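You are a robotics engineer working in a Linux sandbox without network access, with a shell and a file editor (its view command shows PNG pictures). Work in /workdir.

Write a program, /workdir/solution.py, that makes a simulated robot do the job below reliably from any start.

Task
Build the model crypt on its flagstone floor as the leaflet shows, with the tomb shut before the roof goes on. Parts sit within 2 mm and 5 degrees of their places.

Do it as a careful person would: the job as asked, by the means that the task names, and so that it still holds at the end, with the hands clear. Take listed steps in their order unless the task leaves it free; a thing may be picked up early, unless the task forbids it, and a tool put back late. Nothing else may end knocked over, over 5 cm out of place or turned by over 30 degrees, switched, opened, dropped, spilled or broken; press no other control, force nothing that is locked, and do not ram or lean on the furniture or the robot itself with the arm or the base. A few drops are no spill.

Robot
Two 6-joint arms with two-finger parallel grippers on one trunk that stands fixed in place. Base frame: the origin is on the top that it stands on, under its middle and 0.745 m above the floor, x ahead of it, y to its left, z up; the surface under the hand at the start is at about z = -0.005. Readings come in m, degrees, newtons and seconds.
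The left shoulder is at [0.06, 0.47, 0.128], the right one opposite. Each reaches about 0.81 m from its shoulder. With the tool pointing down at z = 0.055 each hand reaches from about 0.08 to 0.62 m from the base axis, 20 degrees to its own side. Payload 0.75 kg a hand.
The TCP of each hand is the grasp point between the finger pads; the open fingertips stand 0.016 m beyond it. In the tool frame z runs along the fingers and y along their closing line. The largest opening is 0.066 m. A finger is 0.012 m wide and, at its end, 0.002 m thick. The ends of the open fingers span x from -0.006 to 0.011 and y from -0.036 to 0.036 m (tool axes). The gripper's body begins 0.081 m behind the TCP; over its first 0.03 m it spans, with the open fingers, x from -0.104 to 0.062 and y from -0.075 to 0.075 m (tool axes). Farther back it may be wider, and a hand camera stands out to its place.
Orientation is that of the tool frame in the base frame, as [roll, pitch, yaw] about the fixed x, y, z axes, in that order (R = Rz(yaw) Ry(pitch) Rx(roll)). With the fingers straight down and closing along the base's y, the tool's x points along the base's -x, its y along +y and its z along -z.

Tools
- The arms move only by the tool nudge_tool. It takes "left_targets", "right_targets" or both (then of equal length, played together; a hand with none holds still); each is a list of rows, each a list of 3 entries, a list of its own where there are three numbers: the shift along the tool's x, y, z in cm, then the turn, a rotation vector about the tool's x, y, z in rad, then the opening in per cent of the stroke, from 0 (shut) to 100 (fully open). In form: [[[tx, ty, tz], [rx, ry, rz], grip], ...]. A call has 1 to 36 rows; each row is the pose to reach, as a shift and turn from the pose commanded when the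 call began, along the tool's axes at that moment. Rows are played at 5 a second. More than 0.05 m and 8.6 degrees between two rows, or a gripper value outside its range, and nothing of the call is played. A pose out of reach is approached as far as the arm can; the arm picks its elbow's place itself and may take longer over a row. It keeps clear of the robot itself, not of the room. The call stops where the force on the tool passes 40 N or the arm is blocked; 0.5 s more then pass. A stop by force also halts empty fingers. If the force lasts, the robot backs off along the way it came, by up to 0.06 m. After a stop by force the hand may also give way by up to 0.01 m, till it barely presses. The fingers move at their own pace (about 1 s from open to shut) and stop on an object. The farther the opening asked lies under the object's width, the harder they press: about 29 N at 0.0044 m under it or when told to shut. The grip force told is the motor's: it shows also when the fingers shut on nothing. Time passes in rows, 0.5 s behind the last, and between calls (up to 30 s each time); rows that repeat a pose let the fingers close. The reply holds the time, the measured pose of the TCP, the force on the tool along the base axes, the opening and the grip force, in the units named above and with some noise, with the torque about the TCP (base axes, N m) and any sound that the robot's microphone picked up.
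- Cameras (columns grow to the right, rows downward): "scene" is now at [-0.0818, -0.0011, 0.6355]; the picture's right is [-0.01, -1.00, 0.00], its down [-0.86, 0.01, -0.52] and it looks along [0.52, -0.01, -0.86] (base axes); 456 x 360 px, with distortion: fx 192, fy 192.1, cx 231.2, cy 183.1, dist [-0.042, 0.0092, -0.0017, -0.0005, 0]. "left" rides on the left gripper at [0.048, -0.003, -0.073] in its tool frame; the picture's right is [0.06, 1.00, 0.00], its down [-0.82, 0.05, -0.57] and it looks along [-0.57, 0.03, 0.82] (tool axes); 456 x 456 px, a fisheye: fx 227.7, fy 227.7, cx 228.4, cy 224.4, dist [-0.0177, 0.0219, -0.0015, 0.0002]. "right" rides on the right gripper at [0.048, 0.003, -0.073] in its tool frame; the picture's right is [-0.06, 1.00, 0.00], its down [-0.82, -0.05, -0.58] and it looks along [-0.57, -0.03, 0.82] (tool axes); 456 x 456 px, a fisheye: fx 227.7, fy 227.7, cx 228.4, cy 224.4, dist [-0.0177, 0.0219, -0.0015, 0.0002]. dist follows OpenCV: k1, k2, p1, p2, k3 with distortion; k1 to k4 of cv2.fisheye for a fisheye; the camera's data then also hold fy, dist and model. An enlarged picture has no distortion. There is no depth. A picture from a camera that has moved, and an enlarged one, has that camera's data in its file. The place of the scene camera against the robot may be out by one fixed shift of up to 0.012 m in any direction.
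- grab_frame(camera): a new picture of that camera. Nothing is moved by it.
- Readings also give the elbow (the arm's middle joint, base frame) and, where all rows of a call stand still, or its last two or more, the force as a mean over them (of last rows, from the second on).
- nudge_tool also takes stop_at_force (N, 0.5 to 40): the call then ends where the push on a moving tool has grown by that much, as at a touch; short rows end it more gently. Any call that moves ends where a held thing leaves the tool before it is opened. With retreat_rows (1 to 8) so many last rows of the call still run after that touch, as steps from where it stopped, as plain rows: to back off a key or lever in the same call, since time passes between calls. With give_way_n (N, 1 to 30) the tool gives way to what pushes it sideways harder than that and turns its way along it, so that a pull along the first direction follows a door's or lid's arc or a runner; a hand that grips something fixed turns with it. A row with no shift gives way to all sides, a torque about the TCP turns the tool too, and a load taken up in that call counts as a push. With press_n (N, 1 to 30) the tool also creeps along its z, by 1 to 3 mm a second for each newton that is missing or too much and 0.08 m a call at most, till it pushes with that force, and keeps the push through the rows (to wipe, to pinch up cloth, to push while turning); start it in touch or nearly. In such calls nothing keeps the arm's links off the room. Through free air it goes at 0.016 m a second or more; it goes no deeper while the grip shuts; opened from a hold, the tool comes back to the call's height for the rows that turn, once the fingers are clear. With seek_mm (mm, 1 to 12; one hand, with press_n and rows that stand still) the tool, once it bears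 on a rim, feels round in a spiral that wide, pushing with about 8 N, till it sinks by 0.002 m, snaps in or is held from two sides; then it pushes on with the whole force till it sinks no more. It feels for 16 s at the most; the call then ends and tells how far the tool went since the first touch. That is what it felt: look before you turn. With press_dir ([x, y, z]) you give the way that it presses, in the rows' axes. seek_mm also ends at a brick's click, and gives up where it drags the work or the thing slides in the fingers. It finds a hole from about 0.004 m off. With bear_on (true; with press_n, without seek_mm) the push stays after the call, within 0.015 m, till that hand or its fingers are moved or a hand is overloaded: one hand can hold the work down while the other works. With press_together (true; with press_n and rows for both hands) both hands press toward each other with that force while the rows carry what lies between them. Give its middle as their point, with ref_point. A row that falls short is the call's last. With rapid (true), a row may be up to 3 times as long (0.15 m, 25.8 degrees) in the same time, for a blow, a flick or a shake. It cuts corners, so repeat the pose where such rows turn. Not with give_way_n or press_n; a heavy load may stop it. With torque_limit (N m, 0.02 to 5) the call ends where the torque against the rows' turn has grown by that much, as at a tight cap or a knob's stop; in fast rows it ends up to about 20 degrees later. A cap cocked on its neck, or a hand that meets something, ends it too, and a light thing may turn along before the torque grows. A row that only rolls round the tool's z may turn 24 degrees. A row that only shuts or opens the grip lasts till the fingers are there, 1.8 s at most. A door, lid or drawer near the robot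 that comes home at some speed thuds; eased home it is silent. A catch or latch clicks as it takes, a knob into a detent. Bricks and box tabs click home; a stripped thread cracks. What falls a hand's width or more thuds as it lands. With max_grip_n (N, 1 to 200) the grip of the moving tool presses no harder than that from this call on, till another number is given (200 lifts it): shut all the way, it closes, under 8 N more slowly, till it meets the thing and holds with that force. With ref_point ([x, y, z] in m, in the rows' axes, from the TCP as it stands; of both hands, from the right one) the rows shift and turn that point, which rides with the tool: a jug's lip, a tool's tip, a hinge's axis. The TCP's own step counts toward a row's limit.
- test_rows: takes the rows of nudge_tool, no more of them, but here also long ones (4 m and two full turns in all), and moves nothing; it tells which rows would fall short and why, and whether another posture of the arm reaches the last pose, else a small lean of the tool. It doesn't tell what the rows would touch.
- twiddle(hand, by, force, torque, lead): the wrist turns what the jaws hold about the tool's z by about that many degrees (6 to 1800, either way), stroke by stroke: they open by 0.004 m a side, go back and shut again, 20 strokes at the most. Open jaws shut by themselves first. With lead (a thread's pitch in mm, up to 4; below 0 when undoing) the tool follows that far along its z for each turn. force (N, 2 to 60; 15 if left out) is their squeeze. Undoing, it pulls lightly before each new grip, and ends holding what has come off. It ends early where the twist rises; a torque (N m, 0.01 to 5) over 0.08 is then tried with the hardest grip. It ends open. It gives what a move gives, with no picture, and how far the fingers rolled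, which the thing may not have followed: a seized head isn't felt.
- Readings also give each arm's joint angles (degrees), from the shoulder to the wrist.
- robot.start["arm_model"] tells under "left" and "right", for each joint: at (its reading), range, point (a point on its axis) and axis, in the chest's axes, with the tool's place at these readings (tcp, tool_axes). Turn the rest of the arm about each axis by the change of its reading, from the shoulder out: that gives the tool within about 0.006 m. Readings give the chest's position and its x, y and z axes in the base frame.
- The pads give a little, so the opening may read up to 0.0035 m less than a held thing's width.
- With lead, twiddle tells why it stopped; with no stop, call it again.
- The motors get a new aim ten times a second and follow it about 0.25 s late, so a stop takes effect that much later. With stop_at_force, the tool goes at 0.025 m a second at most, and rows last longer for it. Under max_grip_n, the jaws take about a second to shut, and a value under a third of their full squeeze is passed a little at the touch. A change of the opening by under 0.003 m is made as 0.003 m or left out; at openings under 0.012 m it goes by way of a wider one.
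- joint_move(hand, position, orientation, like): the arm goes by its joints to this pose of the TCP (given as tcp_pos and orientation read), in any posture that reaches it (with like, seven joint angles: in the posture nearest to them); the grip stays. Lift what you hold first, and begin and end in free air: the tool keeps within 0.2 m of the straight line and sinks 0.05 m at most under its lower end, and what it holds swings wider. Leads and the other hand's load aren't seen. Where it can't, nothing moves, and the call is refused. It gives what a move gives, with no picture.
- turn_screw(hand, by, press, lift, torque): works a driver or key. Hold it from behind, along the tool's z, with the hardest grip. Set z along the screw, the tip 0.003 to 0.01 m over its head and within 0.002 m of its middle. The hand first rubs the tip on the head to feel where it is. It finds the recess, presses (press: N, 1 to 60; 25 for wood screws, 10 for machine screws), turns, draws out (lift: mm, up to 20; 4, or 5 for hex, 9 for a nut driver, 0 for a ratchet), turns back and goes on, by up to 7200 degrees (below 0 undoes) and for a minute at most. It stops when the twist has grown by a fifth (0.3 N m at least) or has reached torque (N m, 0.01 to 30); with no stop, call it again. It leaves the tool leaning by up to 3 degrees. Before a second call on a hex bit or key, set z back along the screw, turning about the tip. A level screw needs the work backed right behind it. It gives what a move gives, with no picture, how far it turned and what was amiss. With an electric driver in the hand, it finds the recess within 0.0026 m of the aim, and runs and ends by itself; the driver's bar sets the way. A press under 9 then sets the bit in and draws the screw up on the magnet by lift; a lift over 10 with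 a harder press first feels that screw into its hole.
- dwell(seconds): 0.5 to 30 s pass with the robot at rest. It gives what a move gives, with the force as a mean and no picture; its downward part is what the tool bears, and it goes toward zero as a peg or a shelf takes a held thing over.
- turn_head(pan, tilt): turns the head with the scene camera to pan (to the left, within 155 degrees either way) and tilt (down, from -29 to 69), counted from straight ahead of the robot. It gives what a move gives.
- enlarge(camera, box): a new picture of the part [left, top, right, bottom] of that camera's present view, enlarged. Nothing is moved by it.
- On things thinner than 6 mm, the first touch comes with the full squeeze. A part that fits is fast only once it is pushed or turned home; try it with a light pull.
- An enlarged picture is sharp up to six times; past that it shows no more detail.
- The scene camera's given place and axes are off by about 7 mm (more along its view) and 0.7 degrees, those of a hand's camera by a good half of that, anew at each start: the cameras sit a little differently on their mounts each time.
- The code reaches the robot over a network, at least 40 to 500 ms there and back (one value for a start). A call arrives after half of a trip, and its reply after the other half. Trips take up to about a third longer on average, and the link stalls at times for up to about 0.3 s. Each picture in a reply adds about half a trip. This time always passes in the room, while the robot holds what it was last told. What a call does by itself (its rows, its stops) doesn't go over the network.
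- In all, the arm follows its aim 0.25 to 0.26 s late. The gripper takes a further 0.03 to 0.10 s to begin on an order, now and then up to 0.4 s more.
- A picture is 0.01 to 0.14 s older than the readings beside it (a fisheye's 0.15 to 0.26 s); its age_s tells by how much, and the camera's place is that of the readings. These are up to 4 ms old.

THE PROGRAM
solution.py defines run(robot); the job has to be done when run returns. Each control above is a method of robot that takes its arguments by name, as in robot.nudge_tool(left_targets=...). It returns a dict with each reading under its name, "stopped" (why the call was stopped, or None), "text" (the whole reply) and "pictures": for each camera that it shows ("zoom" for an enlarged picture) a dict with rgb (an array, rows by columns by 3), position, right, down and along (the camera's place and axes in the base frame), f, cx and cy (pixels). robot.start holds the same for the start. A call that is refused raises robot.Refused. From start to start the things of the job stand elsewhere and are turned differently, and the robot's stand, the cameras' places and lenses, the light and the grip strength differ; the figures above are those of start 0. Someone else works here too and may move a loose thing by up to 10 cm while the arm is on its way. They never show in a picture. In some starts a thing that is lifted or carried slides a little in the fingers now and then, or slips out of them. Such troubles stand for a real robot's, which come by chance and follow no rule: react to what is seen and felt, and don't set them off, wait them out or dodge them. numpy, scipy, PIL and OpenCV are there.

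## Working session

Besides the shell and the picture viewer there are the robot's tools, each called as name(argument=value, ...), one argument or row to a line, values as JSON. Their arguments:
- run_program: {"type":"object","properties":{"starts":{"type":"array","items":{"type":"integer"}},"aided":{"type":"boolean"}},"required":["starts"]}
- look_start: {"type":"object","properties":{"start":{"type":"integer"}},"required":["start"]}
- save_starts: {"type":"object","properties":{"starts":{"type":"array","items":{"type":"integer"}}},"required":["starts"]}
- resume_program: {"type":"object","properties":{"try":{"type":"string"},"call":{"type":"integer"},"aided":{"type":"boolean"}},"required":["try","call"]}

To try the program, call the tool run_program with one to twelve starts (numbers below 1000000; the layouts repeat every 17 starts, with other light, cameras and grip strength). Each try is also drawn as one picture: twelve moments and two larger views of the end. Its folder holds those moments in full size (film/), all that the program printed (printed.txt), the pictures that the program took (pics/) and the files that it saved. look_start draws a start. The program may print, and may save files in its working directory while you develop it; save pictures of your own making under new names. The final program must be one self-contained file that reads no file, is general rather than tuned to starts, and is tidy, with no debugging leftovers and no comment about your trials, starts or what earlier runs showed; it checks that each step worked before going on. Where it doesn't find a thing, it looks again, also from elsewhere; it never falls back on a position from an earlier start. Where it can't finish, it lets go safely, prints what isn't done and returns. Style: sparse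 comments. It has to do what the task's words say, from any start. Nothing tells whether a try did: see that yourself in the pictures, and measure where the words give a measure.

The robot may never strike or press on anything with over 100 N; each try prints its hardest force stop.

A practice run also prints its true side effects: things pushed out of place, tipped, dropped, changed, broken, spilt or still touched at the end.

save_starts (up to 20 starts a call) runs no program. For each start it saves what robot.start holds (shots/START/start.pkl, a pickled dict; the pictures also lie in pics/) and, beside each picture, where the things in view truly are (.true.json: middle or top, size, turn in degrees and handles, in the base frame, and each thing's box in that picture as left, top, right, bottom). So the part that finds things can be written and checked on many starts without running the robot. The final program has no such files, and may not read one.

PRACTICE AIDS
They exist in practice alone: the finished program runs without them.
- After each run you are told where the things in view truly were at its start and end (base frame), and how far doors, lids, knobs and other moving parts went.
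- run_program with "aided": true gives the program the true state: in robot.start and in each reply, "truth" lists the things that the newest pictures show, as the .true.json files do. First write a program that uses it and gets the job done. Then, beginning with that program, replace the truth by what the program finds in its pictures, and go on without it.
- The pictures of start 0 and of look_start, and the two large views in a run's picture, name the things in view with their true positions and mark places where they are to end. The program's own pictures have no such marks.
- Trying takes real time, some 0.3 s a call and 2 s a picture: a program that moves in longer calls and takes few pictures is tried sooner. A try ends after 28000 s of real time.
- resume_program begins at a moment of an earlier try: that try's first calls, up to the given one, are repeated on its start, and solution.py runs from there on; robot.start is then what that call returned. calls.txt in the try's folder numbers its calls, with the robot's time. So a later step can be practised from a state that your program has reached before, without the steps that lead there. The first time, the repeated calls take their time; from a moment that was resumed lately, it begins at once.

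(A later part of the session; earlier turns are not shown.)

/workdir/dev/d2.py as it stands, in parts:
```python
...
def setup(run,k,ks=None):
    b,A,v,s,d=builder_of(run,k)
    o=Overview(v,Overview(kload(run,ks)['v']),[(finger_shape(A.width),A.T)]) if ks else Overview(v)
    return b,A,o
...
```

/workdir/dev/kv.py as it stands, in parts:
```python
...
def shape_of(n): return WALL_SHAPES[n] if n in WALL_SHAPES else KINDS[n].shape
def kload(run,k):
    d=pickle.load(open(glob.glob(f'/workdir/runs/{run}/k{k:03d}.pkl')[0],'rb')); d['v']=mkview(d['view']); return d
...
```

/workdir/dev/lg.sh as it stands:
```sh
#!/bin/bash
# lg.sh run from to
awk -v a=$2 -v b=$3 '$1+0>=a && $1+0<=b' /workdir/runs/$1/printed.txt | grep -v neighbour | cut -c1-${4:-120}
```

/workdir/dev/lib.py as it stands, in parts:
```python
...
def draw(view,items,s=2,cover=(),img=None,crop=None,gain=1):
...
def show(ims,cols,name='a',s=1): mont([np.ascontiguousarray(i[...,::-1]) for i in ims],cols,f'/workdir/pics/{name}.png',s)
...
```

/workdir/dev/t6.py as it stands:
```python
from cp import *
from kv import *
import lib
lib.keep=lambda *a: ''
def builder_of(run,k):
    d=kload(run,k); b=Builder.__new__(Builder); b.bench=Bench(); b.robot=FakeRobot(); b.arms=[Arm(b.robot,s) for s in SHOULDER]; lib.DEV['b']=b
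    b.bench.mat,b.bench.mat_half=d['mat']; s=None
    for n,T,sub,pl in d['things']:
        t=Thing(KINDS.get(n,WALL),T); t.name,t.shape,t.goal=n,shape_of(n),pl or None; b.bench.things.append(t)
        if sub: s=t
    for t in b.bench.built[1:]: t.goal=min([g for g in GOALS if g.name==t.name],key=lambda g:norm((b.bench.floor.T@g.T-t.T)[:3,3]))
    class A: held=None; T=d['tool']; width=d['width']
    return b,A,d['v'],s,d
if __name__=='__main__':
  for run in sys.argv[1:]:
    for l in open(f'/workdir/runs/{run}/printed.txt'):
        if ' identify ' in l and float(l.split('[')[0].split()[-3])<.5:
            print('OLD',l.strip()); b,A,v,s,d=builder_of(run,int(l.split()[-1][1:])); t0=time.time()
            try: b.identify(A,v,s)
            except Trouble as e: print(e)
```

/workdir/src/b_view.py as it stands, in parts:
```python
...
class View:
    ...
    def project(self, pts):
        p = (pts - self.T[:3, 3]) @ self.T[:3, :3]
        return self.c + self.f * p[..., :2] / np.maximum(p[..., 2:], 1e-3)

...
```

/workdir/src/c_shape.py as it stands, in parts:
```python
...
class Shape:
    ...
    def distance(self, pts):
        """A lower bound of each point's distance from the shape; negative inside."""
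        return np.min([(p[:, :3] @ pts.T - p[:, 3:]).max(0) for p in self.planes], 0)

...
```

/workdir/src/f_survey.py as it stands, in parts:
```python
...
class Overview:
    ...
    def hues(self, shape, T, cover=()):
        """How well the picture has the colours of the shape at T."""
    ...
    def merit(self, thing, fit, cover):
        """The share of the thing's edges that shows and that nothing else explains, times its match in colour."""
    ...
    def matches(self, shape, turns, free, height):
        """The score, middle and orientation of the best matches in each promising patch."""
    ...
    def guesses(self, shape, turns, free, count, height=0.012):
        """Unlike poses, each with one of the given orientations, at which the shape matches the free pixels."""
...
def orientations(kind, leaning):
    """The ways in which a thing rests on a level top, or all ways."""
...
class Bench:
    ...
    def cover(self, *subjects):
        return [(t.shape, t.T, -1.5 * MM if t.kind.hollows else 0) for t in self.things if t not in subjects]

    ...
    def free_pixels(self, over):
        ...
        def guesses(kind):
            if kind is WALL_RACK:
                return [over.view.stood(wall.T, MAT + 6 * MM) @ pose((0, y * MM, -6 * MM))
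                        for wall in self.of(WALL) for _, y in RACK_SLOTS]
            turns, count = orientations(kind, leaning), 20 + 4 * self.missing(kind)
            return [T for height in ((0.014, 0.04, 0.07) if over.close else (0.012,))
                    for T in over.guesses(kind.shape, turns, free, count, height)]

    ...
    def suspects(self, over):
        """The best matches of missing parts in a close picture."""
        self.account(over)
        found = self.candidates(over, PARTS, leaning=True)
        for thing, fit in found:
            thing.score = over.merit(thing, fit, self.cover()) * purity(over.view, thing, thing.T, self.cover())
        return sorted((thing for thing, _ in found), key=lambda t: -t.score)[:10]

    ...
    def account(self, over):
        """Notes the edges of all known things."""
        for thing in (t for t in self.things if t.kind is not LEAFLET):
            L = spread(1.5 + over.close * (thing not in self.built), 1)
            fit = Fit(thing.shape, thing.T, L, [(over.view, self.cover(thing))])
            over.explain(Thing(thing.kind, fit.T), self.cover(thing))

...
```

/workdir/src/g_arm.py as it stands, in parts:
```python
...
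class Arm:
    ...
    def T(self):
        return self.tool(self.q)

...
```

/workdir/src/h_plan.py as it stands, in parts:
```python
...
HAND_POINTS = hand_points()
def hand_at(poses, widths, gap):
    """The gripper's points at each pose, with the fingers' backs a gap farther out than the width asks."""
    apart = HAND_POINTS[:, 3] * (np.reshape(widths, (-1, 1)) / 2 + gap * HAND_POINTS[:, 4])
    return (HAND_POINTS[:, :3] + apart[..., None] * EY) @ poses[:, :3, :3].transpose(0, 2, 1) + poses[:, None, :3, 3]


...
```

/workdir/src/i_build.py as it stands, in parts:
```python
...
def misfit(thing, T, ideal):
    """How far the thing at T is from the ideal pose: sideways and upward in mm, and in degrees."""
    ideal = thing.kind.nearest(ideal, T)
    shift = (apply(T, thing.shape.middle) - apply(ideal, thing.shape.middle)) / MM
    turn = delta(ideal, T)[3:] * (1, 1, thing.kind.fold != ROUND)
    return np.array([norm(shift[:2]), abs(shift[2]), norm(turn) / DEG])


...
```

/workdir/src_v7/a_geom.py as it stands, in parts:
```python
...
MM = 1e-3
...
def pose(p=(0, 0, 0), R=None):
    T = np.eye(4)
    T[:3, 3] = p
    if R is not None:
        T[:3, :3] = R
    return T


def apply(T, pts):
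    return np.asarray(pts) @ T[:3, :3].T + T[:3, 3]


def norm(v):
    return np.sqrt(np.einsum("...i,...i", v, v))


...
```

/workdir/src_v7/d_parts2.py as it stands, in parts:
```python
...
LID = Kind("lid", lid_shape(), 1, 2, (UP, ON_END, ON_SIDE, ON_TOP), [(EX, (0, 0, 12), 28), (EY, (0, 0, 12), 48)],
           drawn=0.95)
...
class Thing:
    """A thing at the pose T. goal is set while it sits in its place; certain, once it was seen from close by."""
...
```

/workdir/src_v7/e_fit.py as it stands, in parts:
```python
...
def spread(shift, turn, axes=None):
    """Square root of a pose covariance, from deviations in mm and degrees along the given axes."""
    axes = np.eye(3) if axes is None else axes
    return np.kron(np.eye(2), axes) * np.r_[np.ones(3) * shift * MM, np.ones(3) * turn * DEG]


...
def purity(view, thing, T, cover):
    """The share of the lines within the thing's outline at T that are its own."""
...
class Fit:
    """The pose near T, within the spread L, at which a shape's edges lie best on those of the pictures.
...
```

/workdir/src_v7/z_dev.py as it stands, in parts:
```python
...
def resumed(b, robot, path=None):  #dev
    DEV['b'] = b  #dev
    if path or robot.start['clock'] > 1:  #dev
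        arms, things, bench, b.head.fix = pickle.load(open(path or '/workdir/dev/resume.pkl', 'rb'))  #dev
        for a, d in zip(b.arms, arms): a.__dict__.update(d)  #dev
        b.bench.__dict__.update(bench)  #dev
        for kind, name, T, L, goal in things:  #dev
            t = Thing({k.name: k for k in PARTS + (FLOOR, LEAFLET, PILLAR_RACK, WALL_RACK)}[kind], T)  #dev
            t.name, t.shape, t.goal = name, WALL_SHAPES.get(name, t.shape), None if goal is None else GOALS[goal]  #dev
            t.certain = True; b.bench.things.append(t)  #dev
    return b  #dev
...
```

View /workdir/pics/a.png

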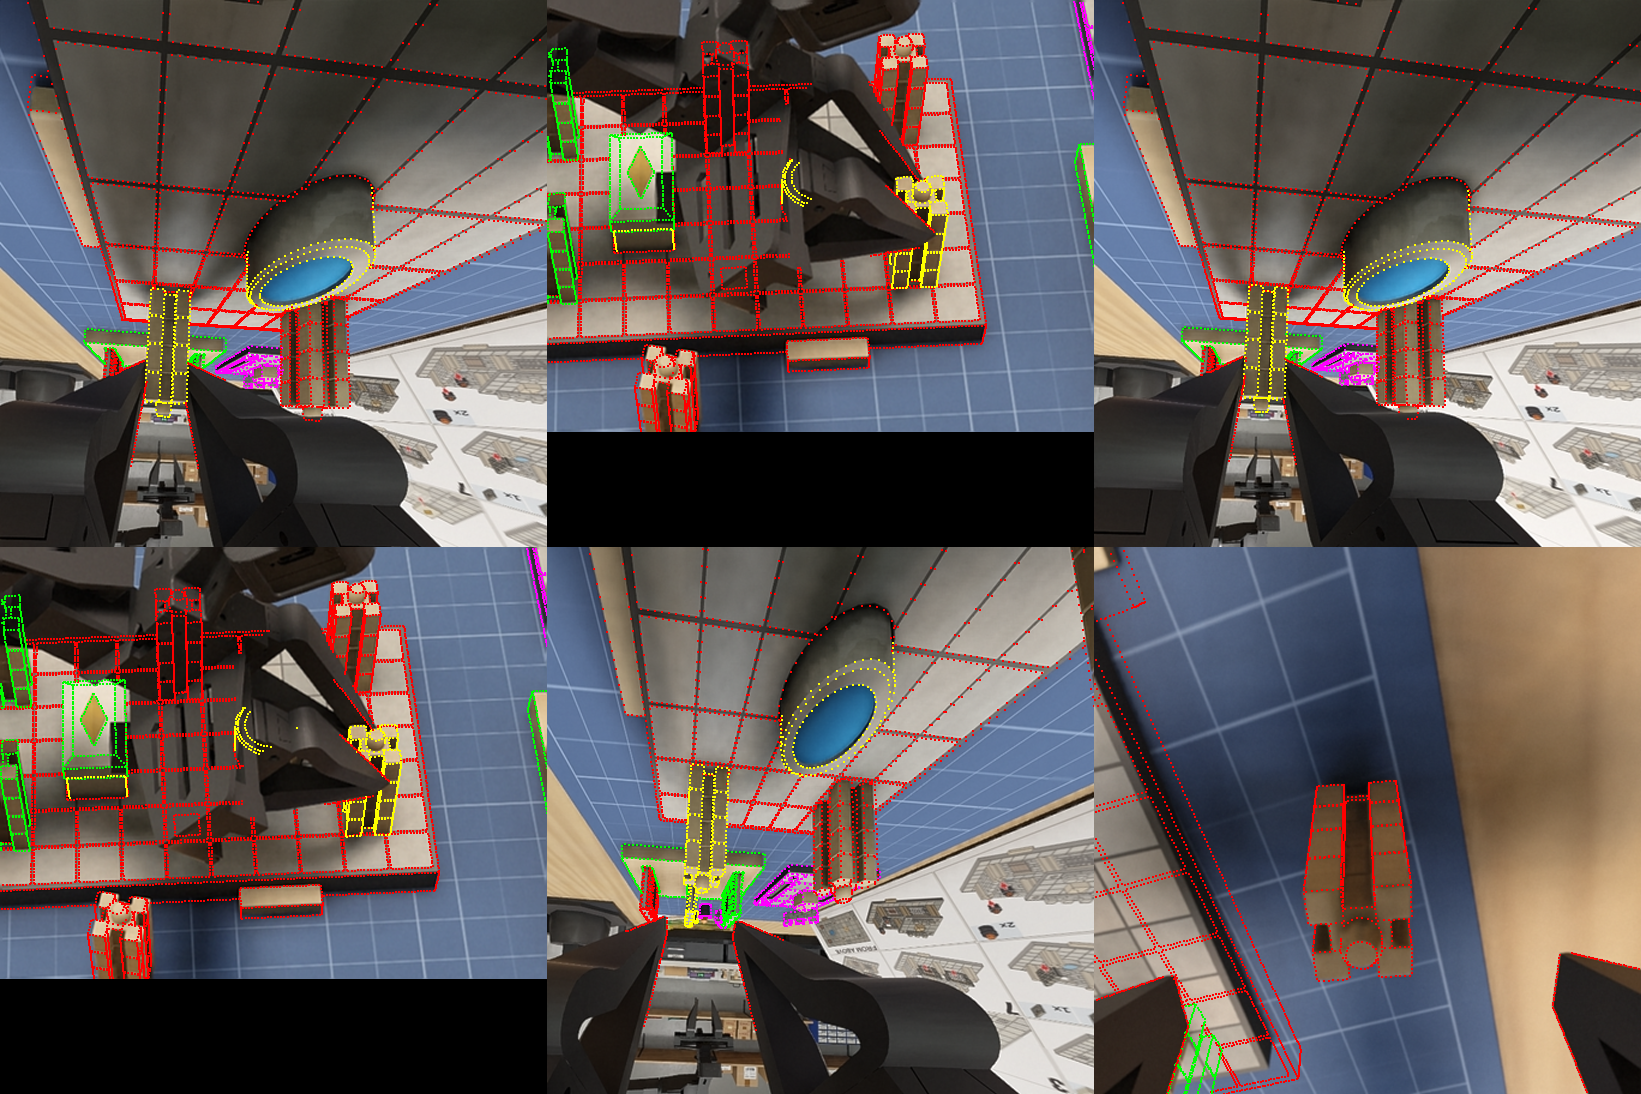

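```bash
cd /workdir/dev; grep -n -A12 "^HAND_BOXES" ../src/*.py | cut -c1-170; cat mv.py; cat > t34.py <<'E'
from kv import *
run=sys.argv[1]
for k in eval(sys.argv[2]):
    d=kload(run,k); T=d['tool']
    pts=hand_at(T[None],d['width'],0)[0]
    for n,P,sub,pl in d['things']:
        if n=='leaflet': continue
        dist=shape_of(n).distance(apply(inv(P),pts))
        if dist.min()<.03:
            m=apply(inv(T)@P,shape_of(n).vertices)/MM
            print(k,n,(P[:3,3]/MM).round(),'%.1f'%(dist.min()/MM),(HAND_POINTS[dist.argmin(),:3]/MM).round(),'in tool',m.min(0).round(),m.max(0).round())
E
python3 t34.py 042_start147 "(57,59)"
```

```text
../src/d_parts.py:135:HAND_BOXES = (((-25, 25), (-76, 76), (-111, -81)), ((-32, 32), (-50, 50), (-150, -111)),
../src/d_parts.py-136-              ((34, 63), (-18, 18), (-100, -59)), ((-104, -25), (-25, 25), (-140, -93)),
../src/d_parts.py-137-              ((-113, -104), (-25, 25), (-135, -108)), ((-35, 35), (-35, 35), (-235, -150)))
../src/d_parts.py-138-
../src/d_parts.py-139-
../src/d_parts.py-140-def hand_shape():
../src/d_parts.py-141-    s = Shape().box((-23, 23), (-40, 40), (-81, -49))
../src/d_parts.py-142-    for box in HAND_BOXES:
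../src/d_parts.py-143-        s.box(*box)
../src/d_parts.py-144-    return s.done()
../src/d_parts.py-145-
../src/d_parts.py-146-
../src/d_parts.py-147-def finger_shape(width):
from lib import *
def mload(run):
    f=open(glob.glob(f'/workdir/runs/{run}/moves.pkl')[0],'rb'); out=[]
    while True:
        try: out.append(pickle.load(f))
        except EOFError: return out
if __name__=='__main__':
    np.set_printoptions(precision=0)
    for m in mload(sys.argv[1]):
        if float(sys.argv[2])<=m['clock']<=float(sys.argv[3]):
            print('%.1f'%m['clock'],m['side'][0],m['by'][1],len(m['aims']),m['aims'][-1]/DEG,'dq',(m['q']-m['aims'][-1])/DEG,'at',fk(m['side'],m['q'])[:3,3]/MM,'F',np.array(m['force']))
57 well [359. -21.  15.] 28.9 [15. 11. -5.] in tool [ 39.  24. -16.] [75. 57. 21.]
57 pillar [397.  20.  20.] 22.1 [ 25.  76. -81.] in tool [ 37.  70. -67.] [ 95.  91. -15.]
57 lid [356.  58.  29.] 23.1 [ 63.  18. -59.] in tool [ 86.  17. -80.] [111.  65. -53.]
57 pillar [321. -64.  20.] -0.6 [ 0. -0. 16.] in tool [-14. -10.  -6.] [44. 10. 46.]
57 pillar [313.  96.  20.] 26.9 [  63.   18. -100.] in tool [  89.   -9. -128.] [147.  11. -77.]
57 tomb [355.  58.  16.] 26.2 [ 63.   0. -59.] in tool [ 93.  18. -74.] [124.  64. -42.]
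59 pillar [321. -68.  20.] 20.8 [10. -0. 16.] in tool [ 19. -10.  26.] [77. 10. 78.]
```

```bash
cd /workdir/dev; ./lg.sh 042_start144 790 900 150 | head -60
```

```text
794   crypt 0.49 0.49 700 [-0.5 0.2 0.0 0.0 -0.1 0.0]
794   seated door wall 0.61 0.61 0.52 [0.4 0.2 0.7] 0.33
798   crypt 0.43 0.53 700 [-0.4 0.1 -0.2 -0.1 -0.1 -0.0]
798   seated plain wall 0.37 0.37 0.79 [0.6 0.2 0.9] 0.40
798   seated window wall 0.34 0.34 0.75 [0.2 0.1 0.6] 0.13
798   seated barred wall 0.54 0.54 0.32 [0.4 0.3 0.3] 0.34
798   seated window wall 0.37 0.37 0.77 [0.4 0.2 0.6] 0.24
798   seated door wall 0.47 0.47 0.70 [0.4 0.1 0.6] 0.30
798   seated plain wall 0.27 0.27 0.71 [0.5 0.2 0.4] -0.14
798   seated well 0.59 0.59 0.91 [0.2 0.0 0.1] -0.01
798   seated lid 0.58 0.58 0.90 [0.6 0.2 1.2] -0.29
798   seated tomb 0.46 0.46 0.13 [0.4 0.0 180.0] 0.04
798   seated pillar 0.40 0.59 0.19 [1.4 0.0 3.8] 0.44
798   seated pillar 0.33 0.33 0.39 [0.3 0.1 0.6] -0.13
798   seated pillar 0.48 0.48 0.63 [0.0 0.0 1.2] -0.01
798   seated pillar 0.50 0.50 0.69 [0.2 0.1 1.6] 0.08
798   seated pillar 0.41 0.41 0.96 [0.3 0.1 0.3] 0.11
798   seated pillar 0.55 0.55 0.62 [0.2 0.1 1.1] 0.04
798 INSPECT [] k132
798 LEG right roof to [-40.0 0.0 56.0] 0.96 [39.9 39.9]
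803 identify roof 0.62 0.62 1.00 [2.7 0.8 -0.6 -0.1 -0.2 -0.0] k133
807   down 0 0.60 [0.4 0.0 0.2 0.2 0.1 0.0] [1.0 -1.8 -0.8 -0.4 -0.3 -0.5]
808   hover 1 [1.2 0.2 0.4] [-0.3 -0.0 -0.2 -0.0 0.2 -0.0]
810   grip 21.20 [0.3 1.2 0.3 -0.3 0.0 0.4]
815   crypt 0.28 0.35 700 [-0.7 -0.7 -1.0 -0.0 0.2 0.2]
815   side head 0.62 0.54 [1.5 0.6 0.9 -0.0 -0.2 -0.3]
815   hold 0.57 [56.6 56.6 56.6] 0.75 [0.2 0.0 -0.2 -0.5 0.1 0.2] k134 k135
815   seated pillar 0.00 0.00 0.00 [0.0 0.0 0.0] 0.00
815   seated pillar 0.00 0.00 0.00 [0.0 0.0 0.0] 0.00
815   seated pillar 0.26 0.26 0.56 [0.2 0.1 1.8] 0.22
815   seated pillar 0.35 0.35 0.56 [0.4 0.2 0.5] 0.27
821   hover 3 [-0.3 -0.3 -2.8] [0.2 0.5 2.4 0.2 -0.1 -0.1]
822   crypt 0.24 0.26 700 [-0.2 0.1 0.3 0.2 -0.3 0.2]
834 recheck floor 0.51 [1.6 0.5 0.5 0.2 -0.2 -0.1]
834 survey k136 {} []
851   hold 0.53 [53.1 53.4 53.0] 0.75 [0.0 -0.2 0.5 0.5 -0.9 -0.3] k137
854   lower 19.87 [1.5 -1.5 18.6 -0.2 -0.1 -0.1]
856   lower 10.62 [0.9 -1.1 8.8 -0.2 -0.3 -0.2]
857   lower 8.00 [0.8 -0.7 7.1 -0.2 -0.3 -0.2]
859   lower -0.87 [-0.5 -0.9 -2.3 -0.2 0.1 0.1]
860   lower -5.00 [-0.2 -0.1 -3.6 -0.1 0.2 -0.2]
869   crypt 0.44 0.55 700 [-0.5 0.3 -0.8 0.2 -0.2 -0.0]
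869   seated plain wall 0.36 0.36 0.78 [0.7 0.2 0.4] 0.21
869   seated window wall 0.34 0.34 0.73 [0.9 0.3 1.1] -0.27
869   seated barred wall 0.62 0.62 0.34 [0.3 0.2 0.1] -0.24
869   seated window wall 0.39 0.39 0.75 [0.7 0.1 0.5] 0.13
869   seated door wall 0.48 0.48 0.69 [0.3 0.1 0.6] 0.11
869   seated plain wall 0.29 0.29 0.75 [0.9 0.2 0.4] -0.17
869   seated well 0.59 0.59 0.91 [0.2 0.1 0.1] 0.05
869   seated lid 0.57 0.57 0.90 [0.5 0.2 1.1] -0.32
869   seated tomb 0.57 0.57 0.13 [0.2 0.0 180.0] 0.03
869   seated pillar 0.39 0.56 0.19 [1.4 0.4 3.5] 0.33
869   seated pillar 0.34 0.34 0.46 [0.6 0.1 1.7] 0.06
869   seated pillar 0.49 0.49 0.65 [0.3 0.2 1.4] 0.16
869   seated pillar 0.51 0.51 0.69 [0.4 0.0 1.0] 0.04
869   seated pillar 0.43 0.43 0.96 [0.4 0.1 0.3] 0.11
869   seated pillar 0.54 0.54 0.63 [0.2 0.1 1.0] 0.05
869 INSPECT [] k138
869 LEG left roof to [-40.0 0.0 56.0] 0.11 [10.0 9.8]
881 identify roof 0.65 0.65 0.96 [-1.2 0.3 -0.7 -0.0 0.2 -0.1] k139
```

resume_program(
  try="042_start145",
  call=416,
)

```text
start 145: the program ran to its end; ended at 935 s after 142 calls; force stops 0; side effects: none; picture: runs/043_start145/film.png
truly, at the start (base frame, m): crypt floor middle [0.32, 0.026, 0.014], turned -93.0 degrees; crypt pillar middle [0.148, 0.128, 0.007], turned -122.0 degrees; crypt pillar middle [0.2, 0.278, 0.041], turned -95.0 degrees; crypt pillar middle [0.204, -0.061, 0.041], turned -156.0 degrees; crypt pillar middle [0.287, 0.173, 0.041], turned 179.0 degrees; crypt pillar middle [0.291, 0.263, 0.048], turned -93.0 degrees; crypt pillar middle [0.173, 0.165, 0.032], turned 106.0 degrees; plain wall middle [0.472, 0.233, 0.039], turned -93.0 degrees; window wall middle [0.318, -0.189, 0.039], turned -93.0 degrees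; window wall middle [0.422, 0.236, 0.039], turned -93.0 degrees; plain wall middle [0.268, -0.186, 0.039], turned -93.0 degrees; barred wall middle [0.373, 0.239, 0.039], turned -93.0 degrees; door wall middle [0.219, -0.183, 0.039], turned -93.0 degrees; stone tomb middle [0.325, 0.414, 0.016], turned -77.0 degrees; tomb lid middle [0.438, 0.34, 0.016], turned 111.0 degrees; stone well middle [0.245, 0.424, 0.017], turned 108.0 degrees
truly, at the end (base frame, m): crypt floor middle [0.321, 0.026, 0.014], turned -93.0 degrees; crypt pillar middle [0.361, -0.056, 0.049], turned 87.0 degrees; crypt pillar middle [0.29, 0.108, 0.049], turned -93.0 degrees; crypt pillar middle [0.282, -0.052, 0.049], turned 177.0 degrees; crypt pillar middle [0.366, 0.024, 0.049], turned 177.0 degrees; crypt pillar middle [0.37, 0.104, 0.049], turned 177.0 degrees; crypt pillar middle [0.286, 0.028, 0.049], turned 87.0 degrees; plain wall middle [0.368, 0.064, 0.049], turned -93.0 degrees; window wall middle [0.364, -0.016, 0.049], turned -93.0 degrees; window wall middle [0.33, 0.106, 0.049], turned -3.0 degrees; plain wall middle [0.322, -0.054, 0.049], turned 177.0 degrees; barred wall middle [0.288, 0.068, 0.049], turned -93.0 degrees; door wall middle [0.284, -0.011, 0.049], turned -93.0 degrees; stone tomb middle [0.328, 0.066, 0.028], turned -94.0 degrees; tomb lid middle [0.325, 0.013, 0.036], turned 10.0 degrees; stone well middle [0.324, -0.014, 0.029], turned -33.0 degrees
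36 [0.3 0.2 0.2] -0.18
928   seated battlement 0.63 0.63 0.96 [0.8 0.0 0.2] -0.04
928   seated pillar 0.00 0.00 0.00 [0.0 0.0 0.0] 0.00
928   seated pillar 0.00 0.00 0.00 [0.0 0.0 0.0] 0.00
928   seated lid 0.00 0.00 0.00 [0.0 0.0 0.0] 0.00
928   seated pillar 0.36 0.36 0.66 [0.1 0.0 0.3] -0.00
928   seated pillar 0.26 0.26 0.41 [0.1 0.0 1.1] 0.04
928   seated brazier 0.70 0.70 0.96 [0.1 0.0 0.2] 0.04
928   seated brazier 0.66 0.66 1.00 [0.4 0.3 0.0] 0.34
928 INSPECT [] k40
The crypt is built.
```

```bash
cd /workdir; head -8 runs/043_start145/printed.txt | cut -c1-140; sed -i "s/        b.bench.__dict__.update(bench)  #dev/        b.bench.__dict__.update(bench); b.inspected = False  #dev/" src/z_dev.py; cat src/*.py > solution.py; grep -c "b.inspected = False" solution.py
```

```text
747 recheck floor 0.51 [1.4 0.5 -0.0 0.0 0.0 -0.1]
747 survey k1 {} []
747 LEG right roof to [-40.0 0.0 56.0] 0.71 [30.1 30.0]
763 identify roof 0.64 0.64 1.00 [2.9 1.7 -1.1 -0.3 -0.5 0.0] k2
767   down 0 0.66 [0.4 -0.1 0.8 0.1 0.1 -0.0] [1.0 -0.6 -0.6 -0.2 -0.1 -0.3]
769   grip 21.20 [-1.1 0.6 -1.0 -0.4 -0.3 -0.1]
774   crypt 0.29 0.39 700 [-2.9 0.2 -0.1 0.0 0.2 0.0]
774   side head 0.44 0.55 [2.6 -0.4 0.2 -0.1 -0.2 0.0]
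1
```

resume_program(
  try="042_start145",
  call=416,
)

```text
start 145: the program ran to its end; ended at 2007 s after 592 calls; force stops 0; side effects: none; picture: runs/044_start145/film.png
truly, at the start (base frame, m): crypt floor middle [0.32, 0.026, 0.014], turned -93.0 degrees; crypt pillar middle [0.148, 0.128, 0.007], turned -122.0 degrees; crypt pillar middle [0.2, 0.278, 0.041], turned -95.0 degrees; crypt pillar middle [0.204, -0.061, 0.041], turned -156.0 degrees; crypt pillar middle [0.287, 0.173, 0.041], turned 179.0 degrees; crypt pillar middle [0.291, 0.263, 0.048], turned -93.0 degrees; crypt pillar middle [0.173, 0.165, 0.032], turned 106.0 degrees; plain wall middle [0.472, 0.233, 0.039], turned -93.0 degrees; window wall middle [0.318, -0.189, 0.039], turned -93.0 degrees; window wall middle [0.422, 0.236, 0.039], turned -93.0 degrees; plain wall middle [0.268, -0.186, 0.039], turned -93.0 degrees; barred wall middle [0.373, 0.239, 0.039], turned -93.0 degrees; door wall middle [0.219, -0.183, 0.039], turned -93.0 degrees; stone tomb middle [0.325, 0.414, 0.016], turned -77.0 degrees; tomb lid middle [0.438, 0.34, 0.016], turned 111.0 degrees; stone well middle [0.245, 0.424, 0.017], turned 108.0 degrees
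truly, at the end (base frame, m): crypt floor middle [0.321, 0.026, 0.014], turned -93.0 degrees; crypt pillar middle [0.361, -0.056, 0.049], turned 86.0 degrees; crypt pillar middle [0.29, 0.108, 0.049], turned -93.0 degrees; crypt pillar middle [0.281, -0.052, 0.049], turned 177.0 degrees; crypt pillar middle [0.366, 0.023, 0.049], turned 177.0 degrees; crypt pillar middle [0.37, 0.103, 0.049], turned 176.0 degrees; crypt pillar middle [0.286, 0.028, 0.049], turned 87.0 degrees; plain wall middle [0.368, 0.063, 0.049], turned -93.0 degrees; window wall middle [0.364, -0.017, 0.049], turned -93.0 degrees; window wall middle [0.33, 0.106, 0.049], turned -3.0 degrees; plain wall middle [0.322, -0.054, 0.049], turned 177.0 degrees; barred wall middle [0.288, 0.068, 0.049], turned -93.0 degrees; door wall middle [0.283, -0.013, 0.049], turned -93.0 degrees; stone tomb middle [0.329, 0.066, 0.028], turned -93.0 degrees; tomb lid middle [0.329, 0.066, 0.042], turned -94.0 degrees; stone well middle [0.324, -0.014, 0.029], turned -33.0 degrees
2 0.5] -0.27
2000   seated pillar 0.00 0.00 0.00 [0.0 0.0 0.0] 0.00
2000   seated pillar 0.00 0.00 0.00 [0.0 0.0 0.0] 0.00
2000   seated pillar 0.37 0.37 0.65 [0.4 0.1 0.3] 0.05
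2000   seated pillar 0.32 0.32 0.44 [0.3 0.1 0.6] 0.12
2000   seated brazier 0.65 0.65 0.90 [0.1 0.0 0.1] -0.06
2000   seated brazier 0.70 0.70 0.91 [0.8 0.4 0.0] 0.43
2000   seated battlement 0.56 0.56 0.96 [0.3 0.3 1.2] -0.32
2000   seated lid 0.00 0.00 0.00 [0.0 0.0 0.0] 0.00
2000 INSPECT [] k156
The crypt is built.
```

```bash
cd /workdir; grep -v "^[0-9]*   \|follow" runs/044_start145/printed.txt | cut -c1-150 | head -120
```

```text
747 recheck floor 0.52 [1.4 0.5 -0.1 0.0 0.1 -0.1]
747 survey k1 {} []
Looking again: the lid is gone from its place
770 recheck floor 0.53 [0.3 0.5 0.2 0.1 -0.1 -0.0]
770 survey k2 {'lid': 1} []
793 glance [327.5 66.3 34.0] k3
804 glance [327.5 66.3 34.0] k4
810 glance [327.5 66.3 34.0] k5
815 glance [327.5 66.3 34.0] k6
815 confirm lid 0.18 [328.7 58.4 54.0]
846 glance [319.8 27.8 12.0] k7
852 glance [310.0 0.0 4.0] k8
861 glance [310.0 190.0 4.0] k9
868 glance [480.0 0.0 4.0] k10
876 glance [480.0 190.0 4.0] k11
886 glance [565.6 68.4 15.5] k12
892 glance [565.6 68.4 15.5] k13
898 glance [565.6 68.4 15.5] k14
898 confirm lid 0.17 [526.8 133.9 16.0]
916 glance [140.0 190.0 4.0] k15
928 glance [310.0 -190.0 4.0] k16
935 glance [480.0 -190.0 4.0] k17
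947 glance [310.0 380.0 4.0] k18
960 glance [140.0 -190.0 4.0] k19
973 glance [480.0 380.0 4.0] k20
983 glance [538.2 372.9 16.4] k21
989 glance [538.2 372.9 16.4] k22
994 glance [538.2 372.9 16.4] k23
994 confirm lid 0.15 [547.8 369.1 13.5]
1015 glance [310.0 -380.0 4.0] k24
1024 glance [332.3 -445.6 16.9] k25
1030 glance [332.3 -445.6 16.9] k26
1036 glance [332.3 -445.6 16.9] k27
1036 confirm lid 0.18 [296.7 -440.5 7.5]
1064 glance [480.0 -380.0 4.0] k28
1064 route is tight 299.00 59
1078 glance [639.3 -385.3 16.9] k29
1078 route is tight 401.17 52
1087 glance [639.3 -385.3 16.9] k30
1087 route is tight 279.00 59
1097 glance [639.3 -385.3 16.9] k31
1097 confirm lid 0.31 [355.2 -260.7 38.5]
1097 LEG left barred wall to None 2.52 [0.5 0.0]
1097 route is tight 164.19 59
1137 identify barred wall 0.62 0.63 0.87 [-0.1 -0.6 -0.9 -0.6 -0.1 -0.3] k32
1163 LEG left window wall to None 2.56 [1.0 0.0]
1173 identify window wall 0.65 0.67 0.93 [0.6 -1.2 -0.6 -0.6 -1.0 -0.5] k34
1198 LEG left plain wall to None 2.55 [0.7 0.0]
1208 identify plain wall 0.58 0.64 0.89 [-0.9 -1.6 -2.6 -0.5 0.7 -0.1] k36
Looking again: no way is found to the lid
1241 recheck floor 0.57 [0.0 -0.0 -0.1 -0.1 -0.0 -0.0]
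1241 gone battlement 0.21 1.00
1241 survey k38 {'lid': 1} []
1263 glance [327.5 66.3 34.0] k39
1273 glance [327.5 66.3 34.0] k40
1279 glance [327.5 66.3 34.0] k41
1284 glance [327.5 66.3 34.0] k42
1284 confirm lid 0.51 [323.6 12.8 34.5]
1314 INSPECT [] k43
1314 LEG right door wall to None 2.51 [0.2 0.0]
1335 identify door wall 0.64 0.63 0.94 [-1.3 -0.2 0.1 0.2 -0.0 -0.8] k44
1359 LEG right pillar to None 3.23 [49.9 40.0]
1372 identify pillar 0.54 0.54 0.99 [-0.4 0.8 -0.9 0.4 0.1 -1.0] k46
1402 LEG right window wall to None 2.53 [10.2 10.0]
1418 identify window wall 0.59 0.60 0.53 [-1.4 1.3 0.1 -0.3 0.3 0.6] k48
1442 LEG right lid to None 16.84 [30.6 30.0]
1451 identify lid 0.59 0.62 1.00 [1.6 -1.3 0.0 -0.5 0.2 0.1] k50
1477 LEG left lid to None 5.33 [39.4 50.0]
1497 identify lid 0.57 0.57 1.00 [-0.7 -3.3 -1.1 -0.3 0.2 -0.0] k52
1525 LEG left lid to [-40.0 0.0 9.0] 0.78 [10.0 9.9]
1530 identify lid 0.62 0.62 1.00 [-0.6 0.5 -0.1 0.4 0.1 0.1] k54
1546 INSERTED lid 1
1551 LEG right pillar to [0.0 -40.0 0.0] 0.73 [40.0 50.0]
1562 identify pillar 0.62 0.63 1.00 [1.2 -0.1 0.2 -0.1 -0.4 0.3] k60
1584 INSERTED pillar 1
1589 LEG left plain wall to [-40.0 40.0 0.0] 0.05 [0.6 0.8]
1602 identify plain wall 0.56 0.63 1.00 [1.9 -1.3 -1.3 -2.0 -1.9 0.1] k66
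1632 INSERTED plain wall 1
1637 LEG right window wall to [40.0 40.0 0.0] 0.04 [10.0 9.9]
1646 identify window wall 0.58 0.59 1.00 [0.1 -0.2 -0.1 -0.0 -0.1 -0.1] k76
1679 INSERTED window wall 1
1684 LEG left window wall to [-80.0 0.0 0.0] 0.06 [0.6 0.1]
1695 identify window wall 0.51 0.65 1.00 [2.6 -5.1 -3.9 -4.1 -2.2 0.0] k86
1733 INSERTED window wall 2
1738 LEG left barred wall to [-40.0 -40.0 0.0] 0.03 [0.5 0.0]
1743 identify barred wall 0.55 0.56 1.00 [0.3 0.7 0.1 0.5 -0.2 0.2] k100
1775 INSERTED barred wall 1
1780 LEG right door wall to [40.0 -40.0 0.0] 0.02 [0.1 0.2]
1791 identify door wall 0.67 0.67 1.00 [0.6 -0.1 -0.1 -0.0 0.1 -0.1] k110
1819 INSERTED door wall 1
1827 INSPECT [] k120
1827 LEG right roof to [-40.0 0.0 56.0] 0.69 [20.1 20.1]
1832 identify roof 0.59 0.58 1.00 [3.3 1.4 -1.0 -0.2 -0.6 -0.0] k121
1852 INSERTED roof 1
1857 LEG right battlement to [-40.0 40.0 62.0] 1.17 [30.0 30.2]
1864 identify battlement 0.65 0.70 1.00 [4.2 2.5 2.6 -2.0 0.9 -0.2] k127
1888 INSERTED battlement 1
1893 LEG right battlement to [-40.0 -40.0 62.0] 1.10 [26.2 20.2]
1899 identify battlement 0.53 0.53 1.00 [4.0 -1.0 -2.8 5.3 4.5 9.9] k133
1899 LEG right battlement to [-40.0 -40.0 62.0] 0.89 [20.3 20.2]
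1902 identify battlement 0.60 0.61 1.00 [0.1 -0.0 -0.3 -0.3 -0.0 -0.0] k134
1935 INSERTED battlement 2
1940 LEG right brazier to [80.0 40.0 56.0] 0.02 [0.2 0.7]
1946 identify brazier 0.63 0.64 1.00 [-1.5 1.6 -1.6 -0.3 -0.5 -0.7] k144
1966 INSERTED brazier 1
1970 LEG right brazier to [80.0 -40.0 56.0] 0.02 [0.3 0.4]
1976 identify brazier 0.65 0.66 1.00 [1.9 -3.3 0.5 0.2 -0.2 0.1] k150
1993 INSERTED brazier 1
2000 INSPECT [] k156
The crypt is built.
```

```bash
cd /workdir/dev; rm -f ../pics/a.png; python3 kv.py 044_start145 1.0 4 -3 -4 -5 -6 -7 -8 -28 -29 -30 -31 -40 -41 && echo ok; cat d2.py
```

```text
ok
from t6 import *
from multiprocessing import Pool
cv2.setNumThreads(1)
def setup(run,k,ks=None):
    b,A,v,s,d=builder_of(run,k)
    o=Overview(v,Overview(kload(run,ks)['v']),[(finger_shape(A.width),A.T)]) if ks else Overview(v)
    return b,A,o
def one(a):
    run,k,ks,name=a; kind=KINDS[name]
    b,A,o=setup(run,k,ks); B=b.bench
    if not B.missing(kind): B.things.remove(B.of(kind)[-1])
    t0=time.time(); B.look_for_missing(o)
    c=B.of(kind)[-1:] if not B.missing(kind) else sorted(B.hints,key=lambda t:-t.score)[:1]
    print(a,'%.0fs'%(time.time()-t0),'missing' if B.missing(kind) else 'FOUND',[('%.2f'%t.score,(t.middle/MM).round()) for t in c],flush=True)
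    return draw(o.view,[(t.shape,t.T) for t in c],1,crop=456 if c and not ks else None)
if __name__=='__main__':
    J=eval(sys.argv[1])
    show(Pool(2).map(one,J,1),4)
```

View /workdir/pics/a.png

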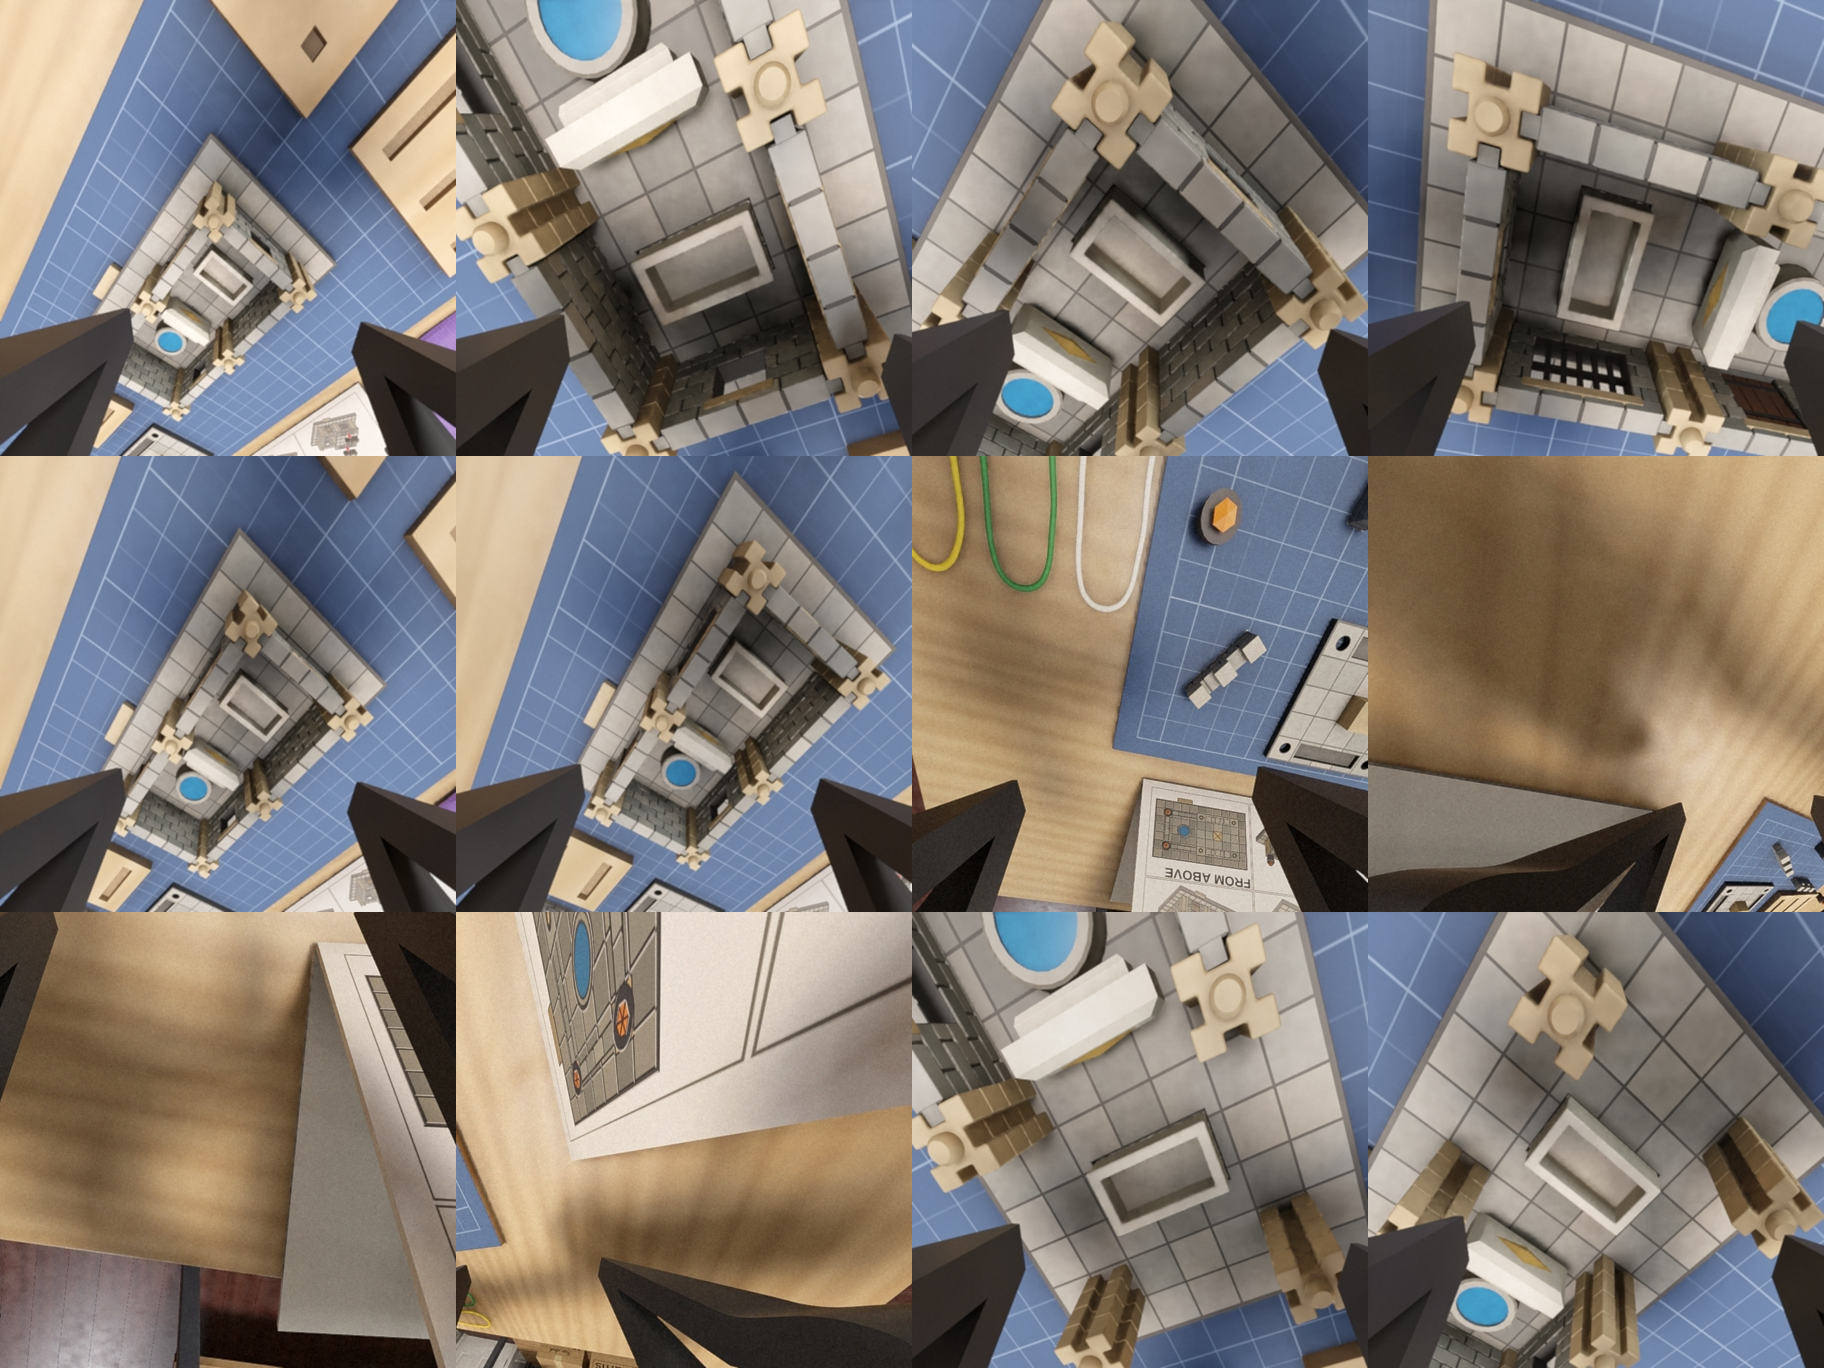

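```bash
cd /workdir/dev; cat > t35.py <<'E'
from d2 import *
run='044_start145'
truth=[t for t in kload(run,43)['things'] if t[0]=='lid'][0][1]
def one(k):
    b,A,o=setup(run,k,2); B=b.bench
    B.account(o); free=B.free_pixels(o); kind=LID
    th=Thing(LID,truth); fit=Fit(LID.shape,truth,spread(1,2),[(o.view,B.cover())]); th.T=fit.T
    s='k%d true: fit %.2f share %.2f merit %.2f hues %.2f purity %.2f'%(k,fit.score,fit.share,o.merit(th,fit,B.cover()),o.hues(th.shape,th.T,B.cover()),purity(o.view,th,th.T,B.cover()))
    turns=orientations(kind,True)
    for h in (.014,.04,.07):
        M=sorted(o.matches(kind.shape,turns,free,h),key=lambda m:-m[0])
        uv=o.view.project(th.middle); px=o.view.f/norm(th.middle-o.view.T[:3,3])
        good=[(i,round(float(m[0]),2)) for i,m in enumerate(M) if norm(o.view.project(m[1])-uv)/px<.006 and misfit(th,pose(R=m[2]),truth)[2]<25]
        G=o.guesses(kind.shape,turns,free,24,h)
        gg=[i for i,T in enumerate(G) if norm(o.view.project(apply(T,kind.shape.middle))-uv)/px<.008 and misfit(th,T,truth)[2]<25]
        s+='\n   h %.3f n %d top %.2f %s %s'%(h,len(M),M[0][0],good[:3],gg)
    sus=B.suspects(o)
    print(s,'\n  ',[('%.2f'%t.score,(t.middle/MM).round()) for t in sus[:3]],flush=True)
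    return draw(o.view,[(t.shape,t.T) for t in sus[:4]],1)
show(Pool(2).map(one,(3,4,5,6,7,8,40,41,42),1),5)
E
timeout 500 python3 t35.py
```

```text
k3 true: fit 0.56 share 0.93 merit 0.25 hues 1.00 purity 1.00
   h 0.014 n 180 top 0.33 [] []
   h 0.040 n 180 top 0.34 [] []
   h 0.070 n 180 top 0.34 [] [] 
   [('0.18', array([324., -38.,  72.])), ('0.18', array([320.,  62.,  71.])), ('0.18', array([317., -54.,  43.]))]
k4 true: fit 0.50 share 1.00 merit 0.38 hues 1.00 purity 1.00
   h 0.014 n 180 top 0.43 [] []
   h 0.040 n 180 top 0.36 [] []
   h 0.070 n 180 top 0.34 [] [] 
   [('0.23', array([326.,  13.,  44.])), ('0.19', array([311.,  63.,  46.])), ('0.17', array([363.,   3.,  39.]))]
k5 true: fit 0.60 share 1.00 merit 0.37 hues 1.00 purity 1.00
   h 0.014 n 180 top 0.48 [] []
   h 0.040 n 180 top 0.45 [] []
   h 0.070 n 180 top 0.36 [] [] 
   [('0.13', array([321.,  88.,  70.])), ('0.13', array([321.,  74.,  47.])), ('0.13', array([337.,  73.,  46.]))]
k6 true: fit 0.58 share 0.96 merit 0.43 hues 1.00 purity 1.00
   h 0.014 n 180 top 0.50 [] []
   h 0.040 n 180 top 0.47 [] []
   h 0.070 n 180 top 0.38 [] [] 
   [('0.23', array([313.,  16.,  52.])), ('0.19', array([348.,  70.,  51.])), ('0.15', array([345.,   5.,  39.]))]
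k7 true: fit 0.50 share 0.91 merit 0.22 hues 1.00 purity 1.00
   h 0.014 n 180 top 0.33 [] []
   h 0.040 n 180 top 0.30 [] []
   h 0.070 n 180 top 0.28 [] [] 
   [('0.15', array([345.,  -4.,  42.])), ('0.14', array([288., -39.,  43.])), ('0.13', array([340.,  52.,  75.]))]
k8 true: fit 0.54 share 0.85 merit 0.28 hues 0.99 purity 1.00
   h 0.014 n 180 top 0.44 [] []
   h 0.040 n 180 top 0.34 [] []
   h 0.070 n 180 top 0.31 [] [] 
   [('0.18', array([360., -24.,  43.])), ('0.18', array([331.,  64.,  45.])), ('0.17', array([315., -44.,  47.]))]
k40 true: fit 0.49 share 1.00 merit 0.39 hues 1.00 purity 1.00
   h 0.014 n 180 top 0.39 [] []
   h 0.040 n 180 top 0.35 [] []
   h 0.070 n 180 top 0.30 [] [] 
   [('0.35', array([321.,  12.,  41.])), ('0.35', array([321.,  12.,  41.])), ('0.19', array([308.,  21.,  72.]))]
k41 true: fit 0.60 share 1.00 merit 0.37 hues 1.00 purity 0.99
   h 0.014 n 180 top 0.55 [] []
   h 0.040 n 180 top 0.46 [(14, 0.42)] []
   h 0.070 n 180 top 0.37 [] [] 
   [('0.15', array([319.,  31.,  62.])), ('0.15', array([321.,  74.,  47.])), ('0.14', array([327.,  22.,  46.]))]
k42 true: fit 0.59 share 0.99 merit 0.41 hues 1.00 purity 1.00
   h 0.014 n 180 top 0.44 [] []
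   h 0.040 n 180 top 0.37 [] []
   h 0.070 n 180 top 0.38 [] [] 
   [('0.23', array([333.,  11.,  33.])), ('0.22', array([332.,  11.,  32.])), ('0.21', array([326.,  65.,  41.]))]
```

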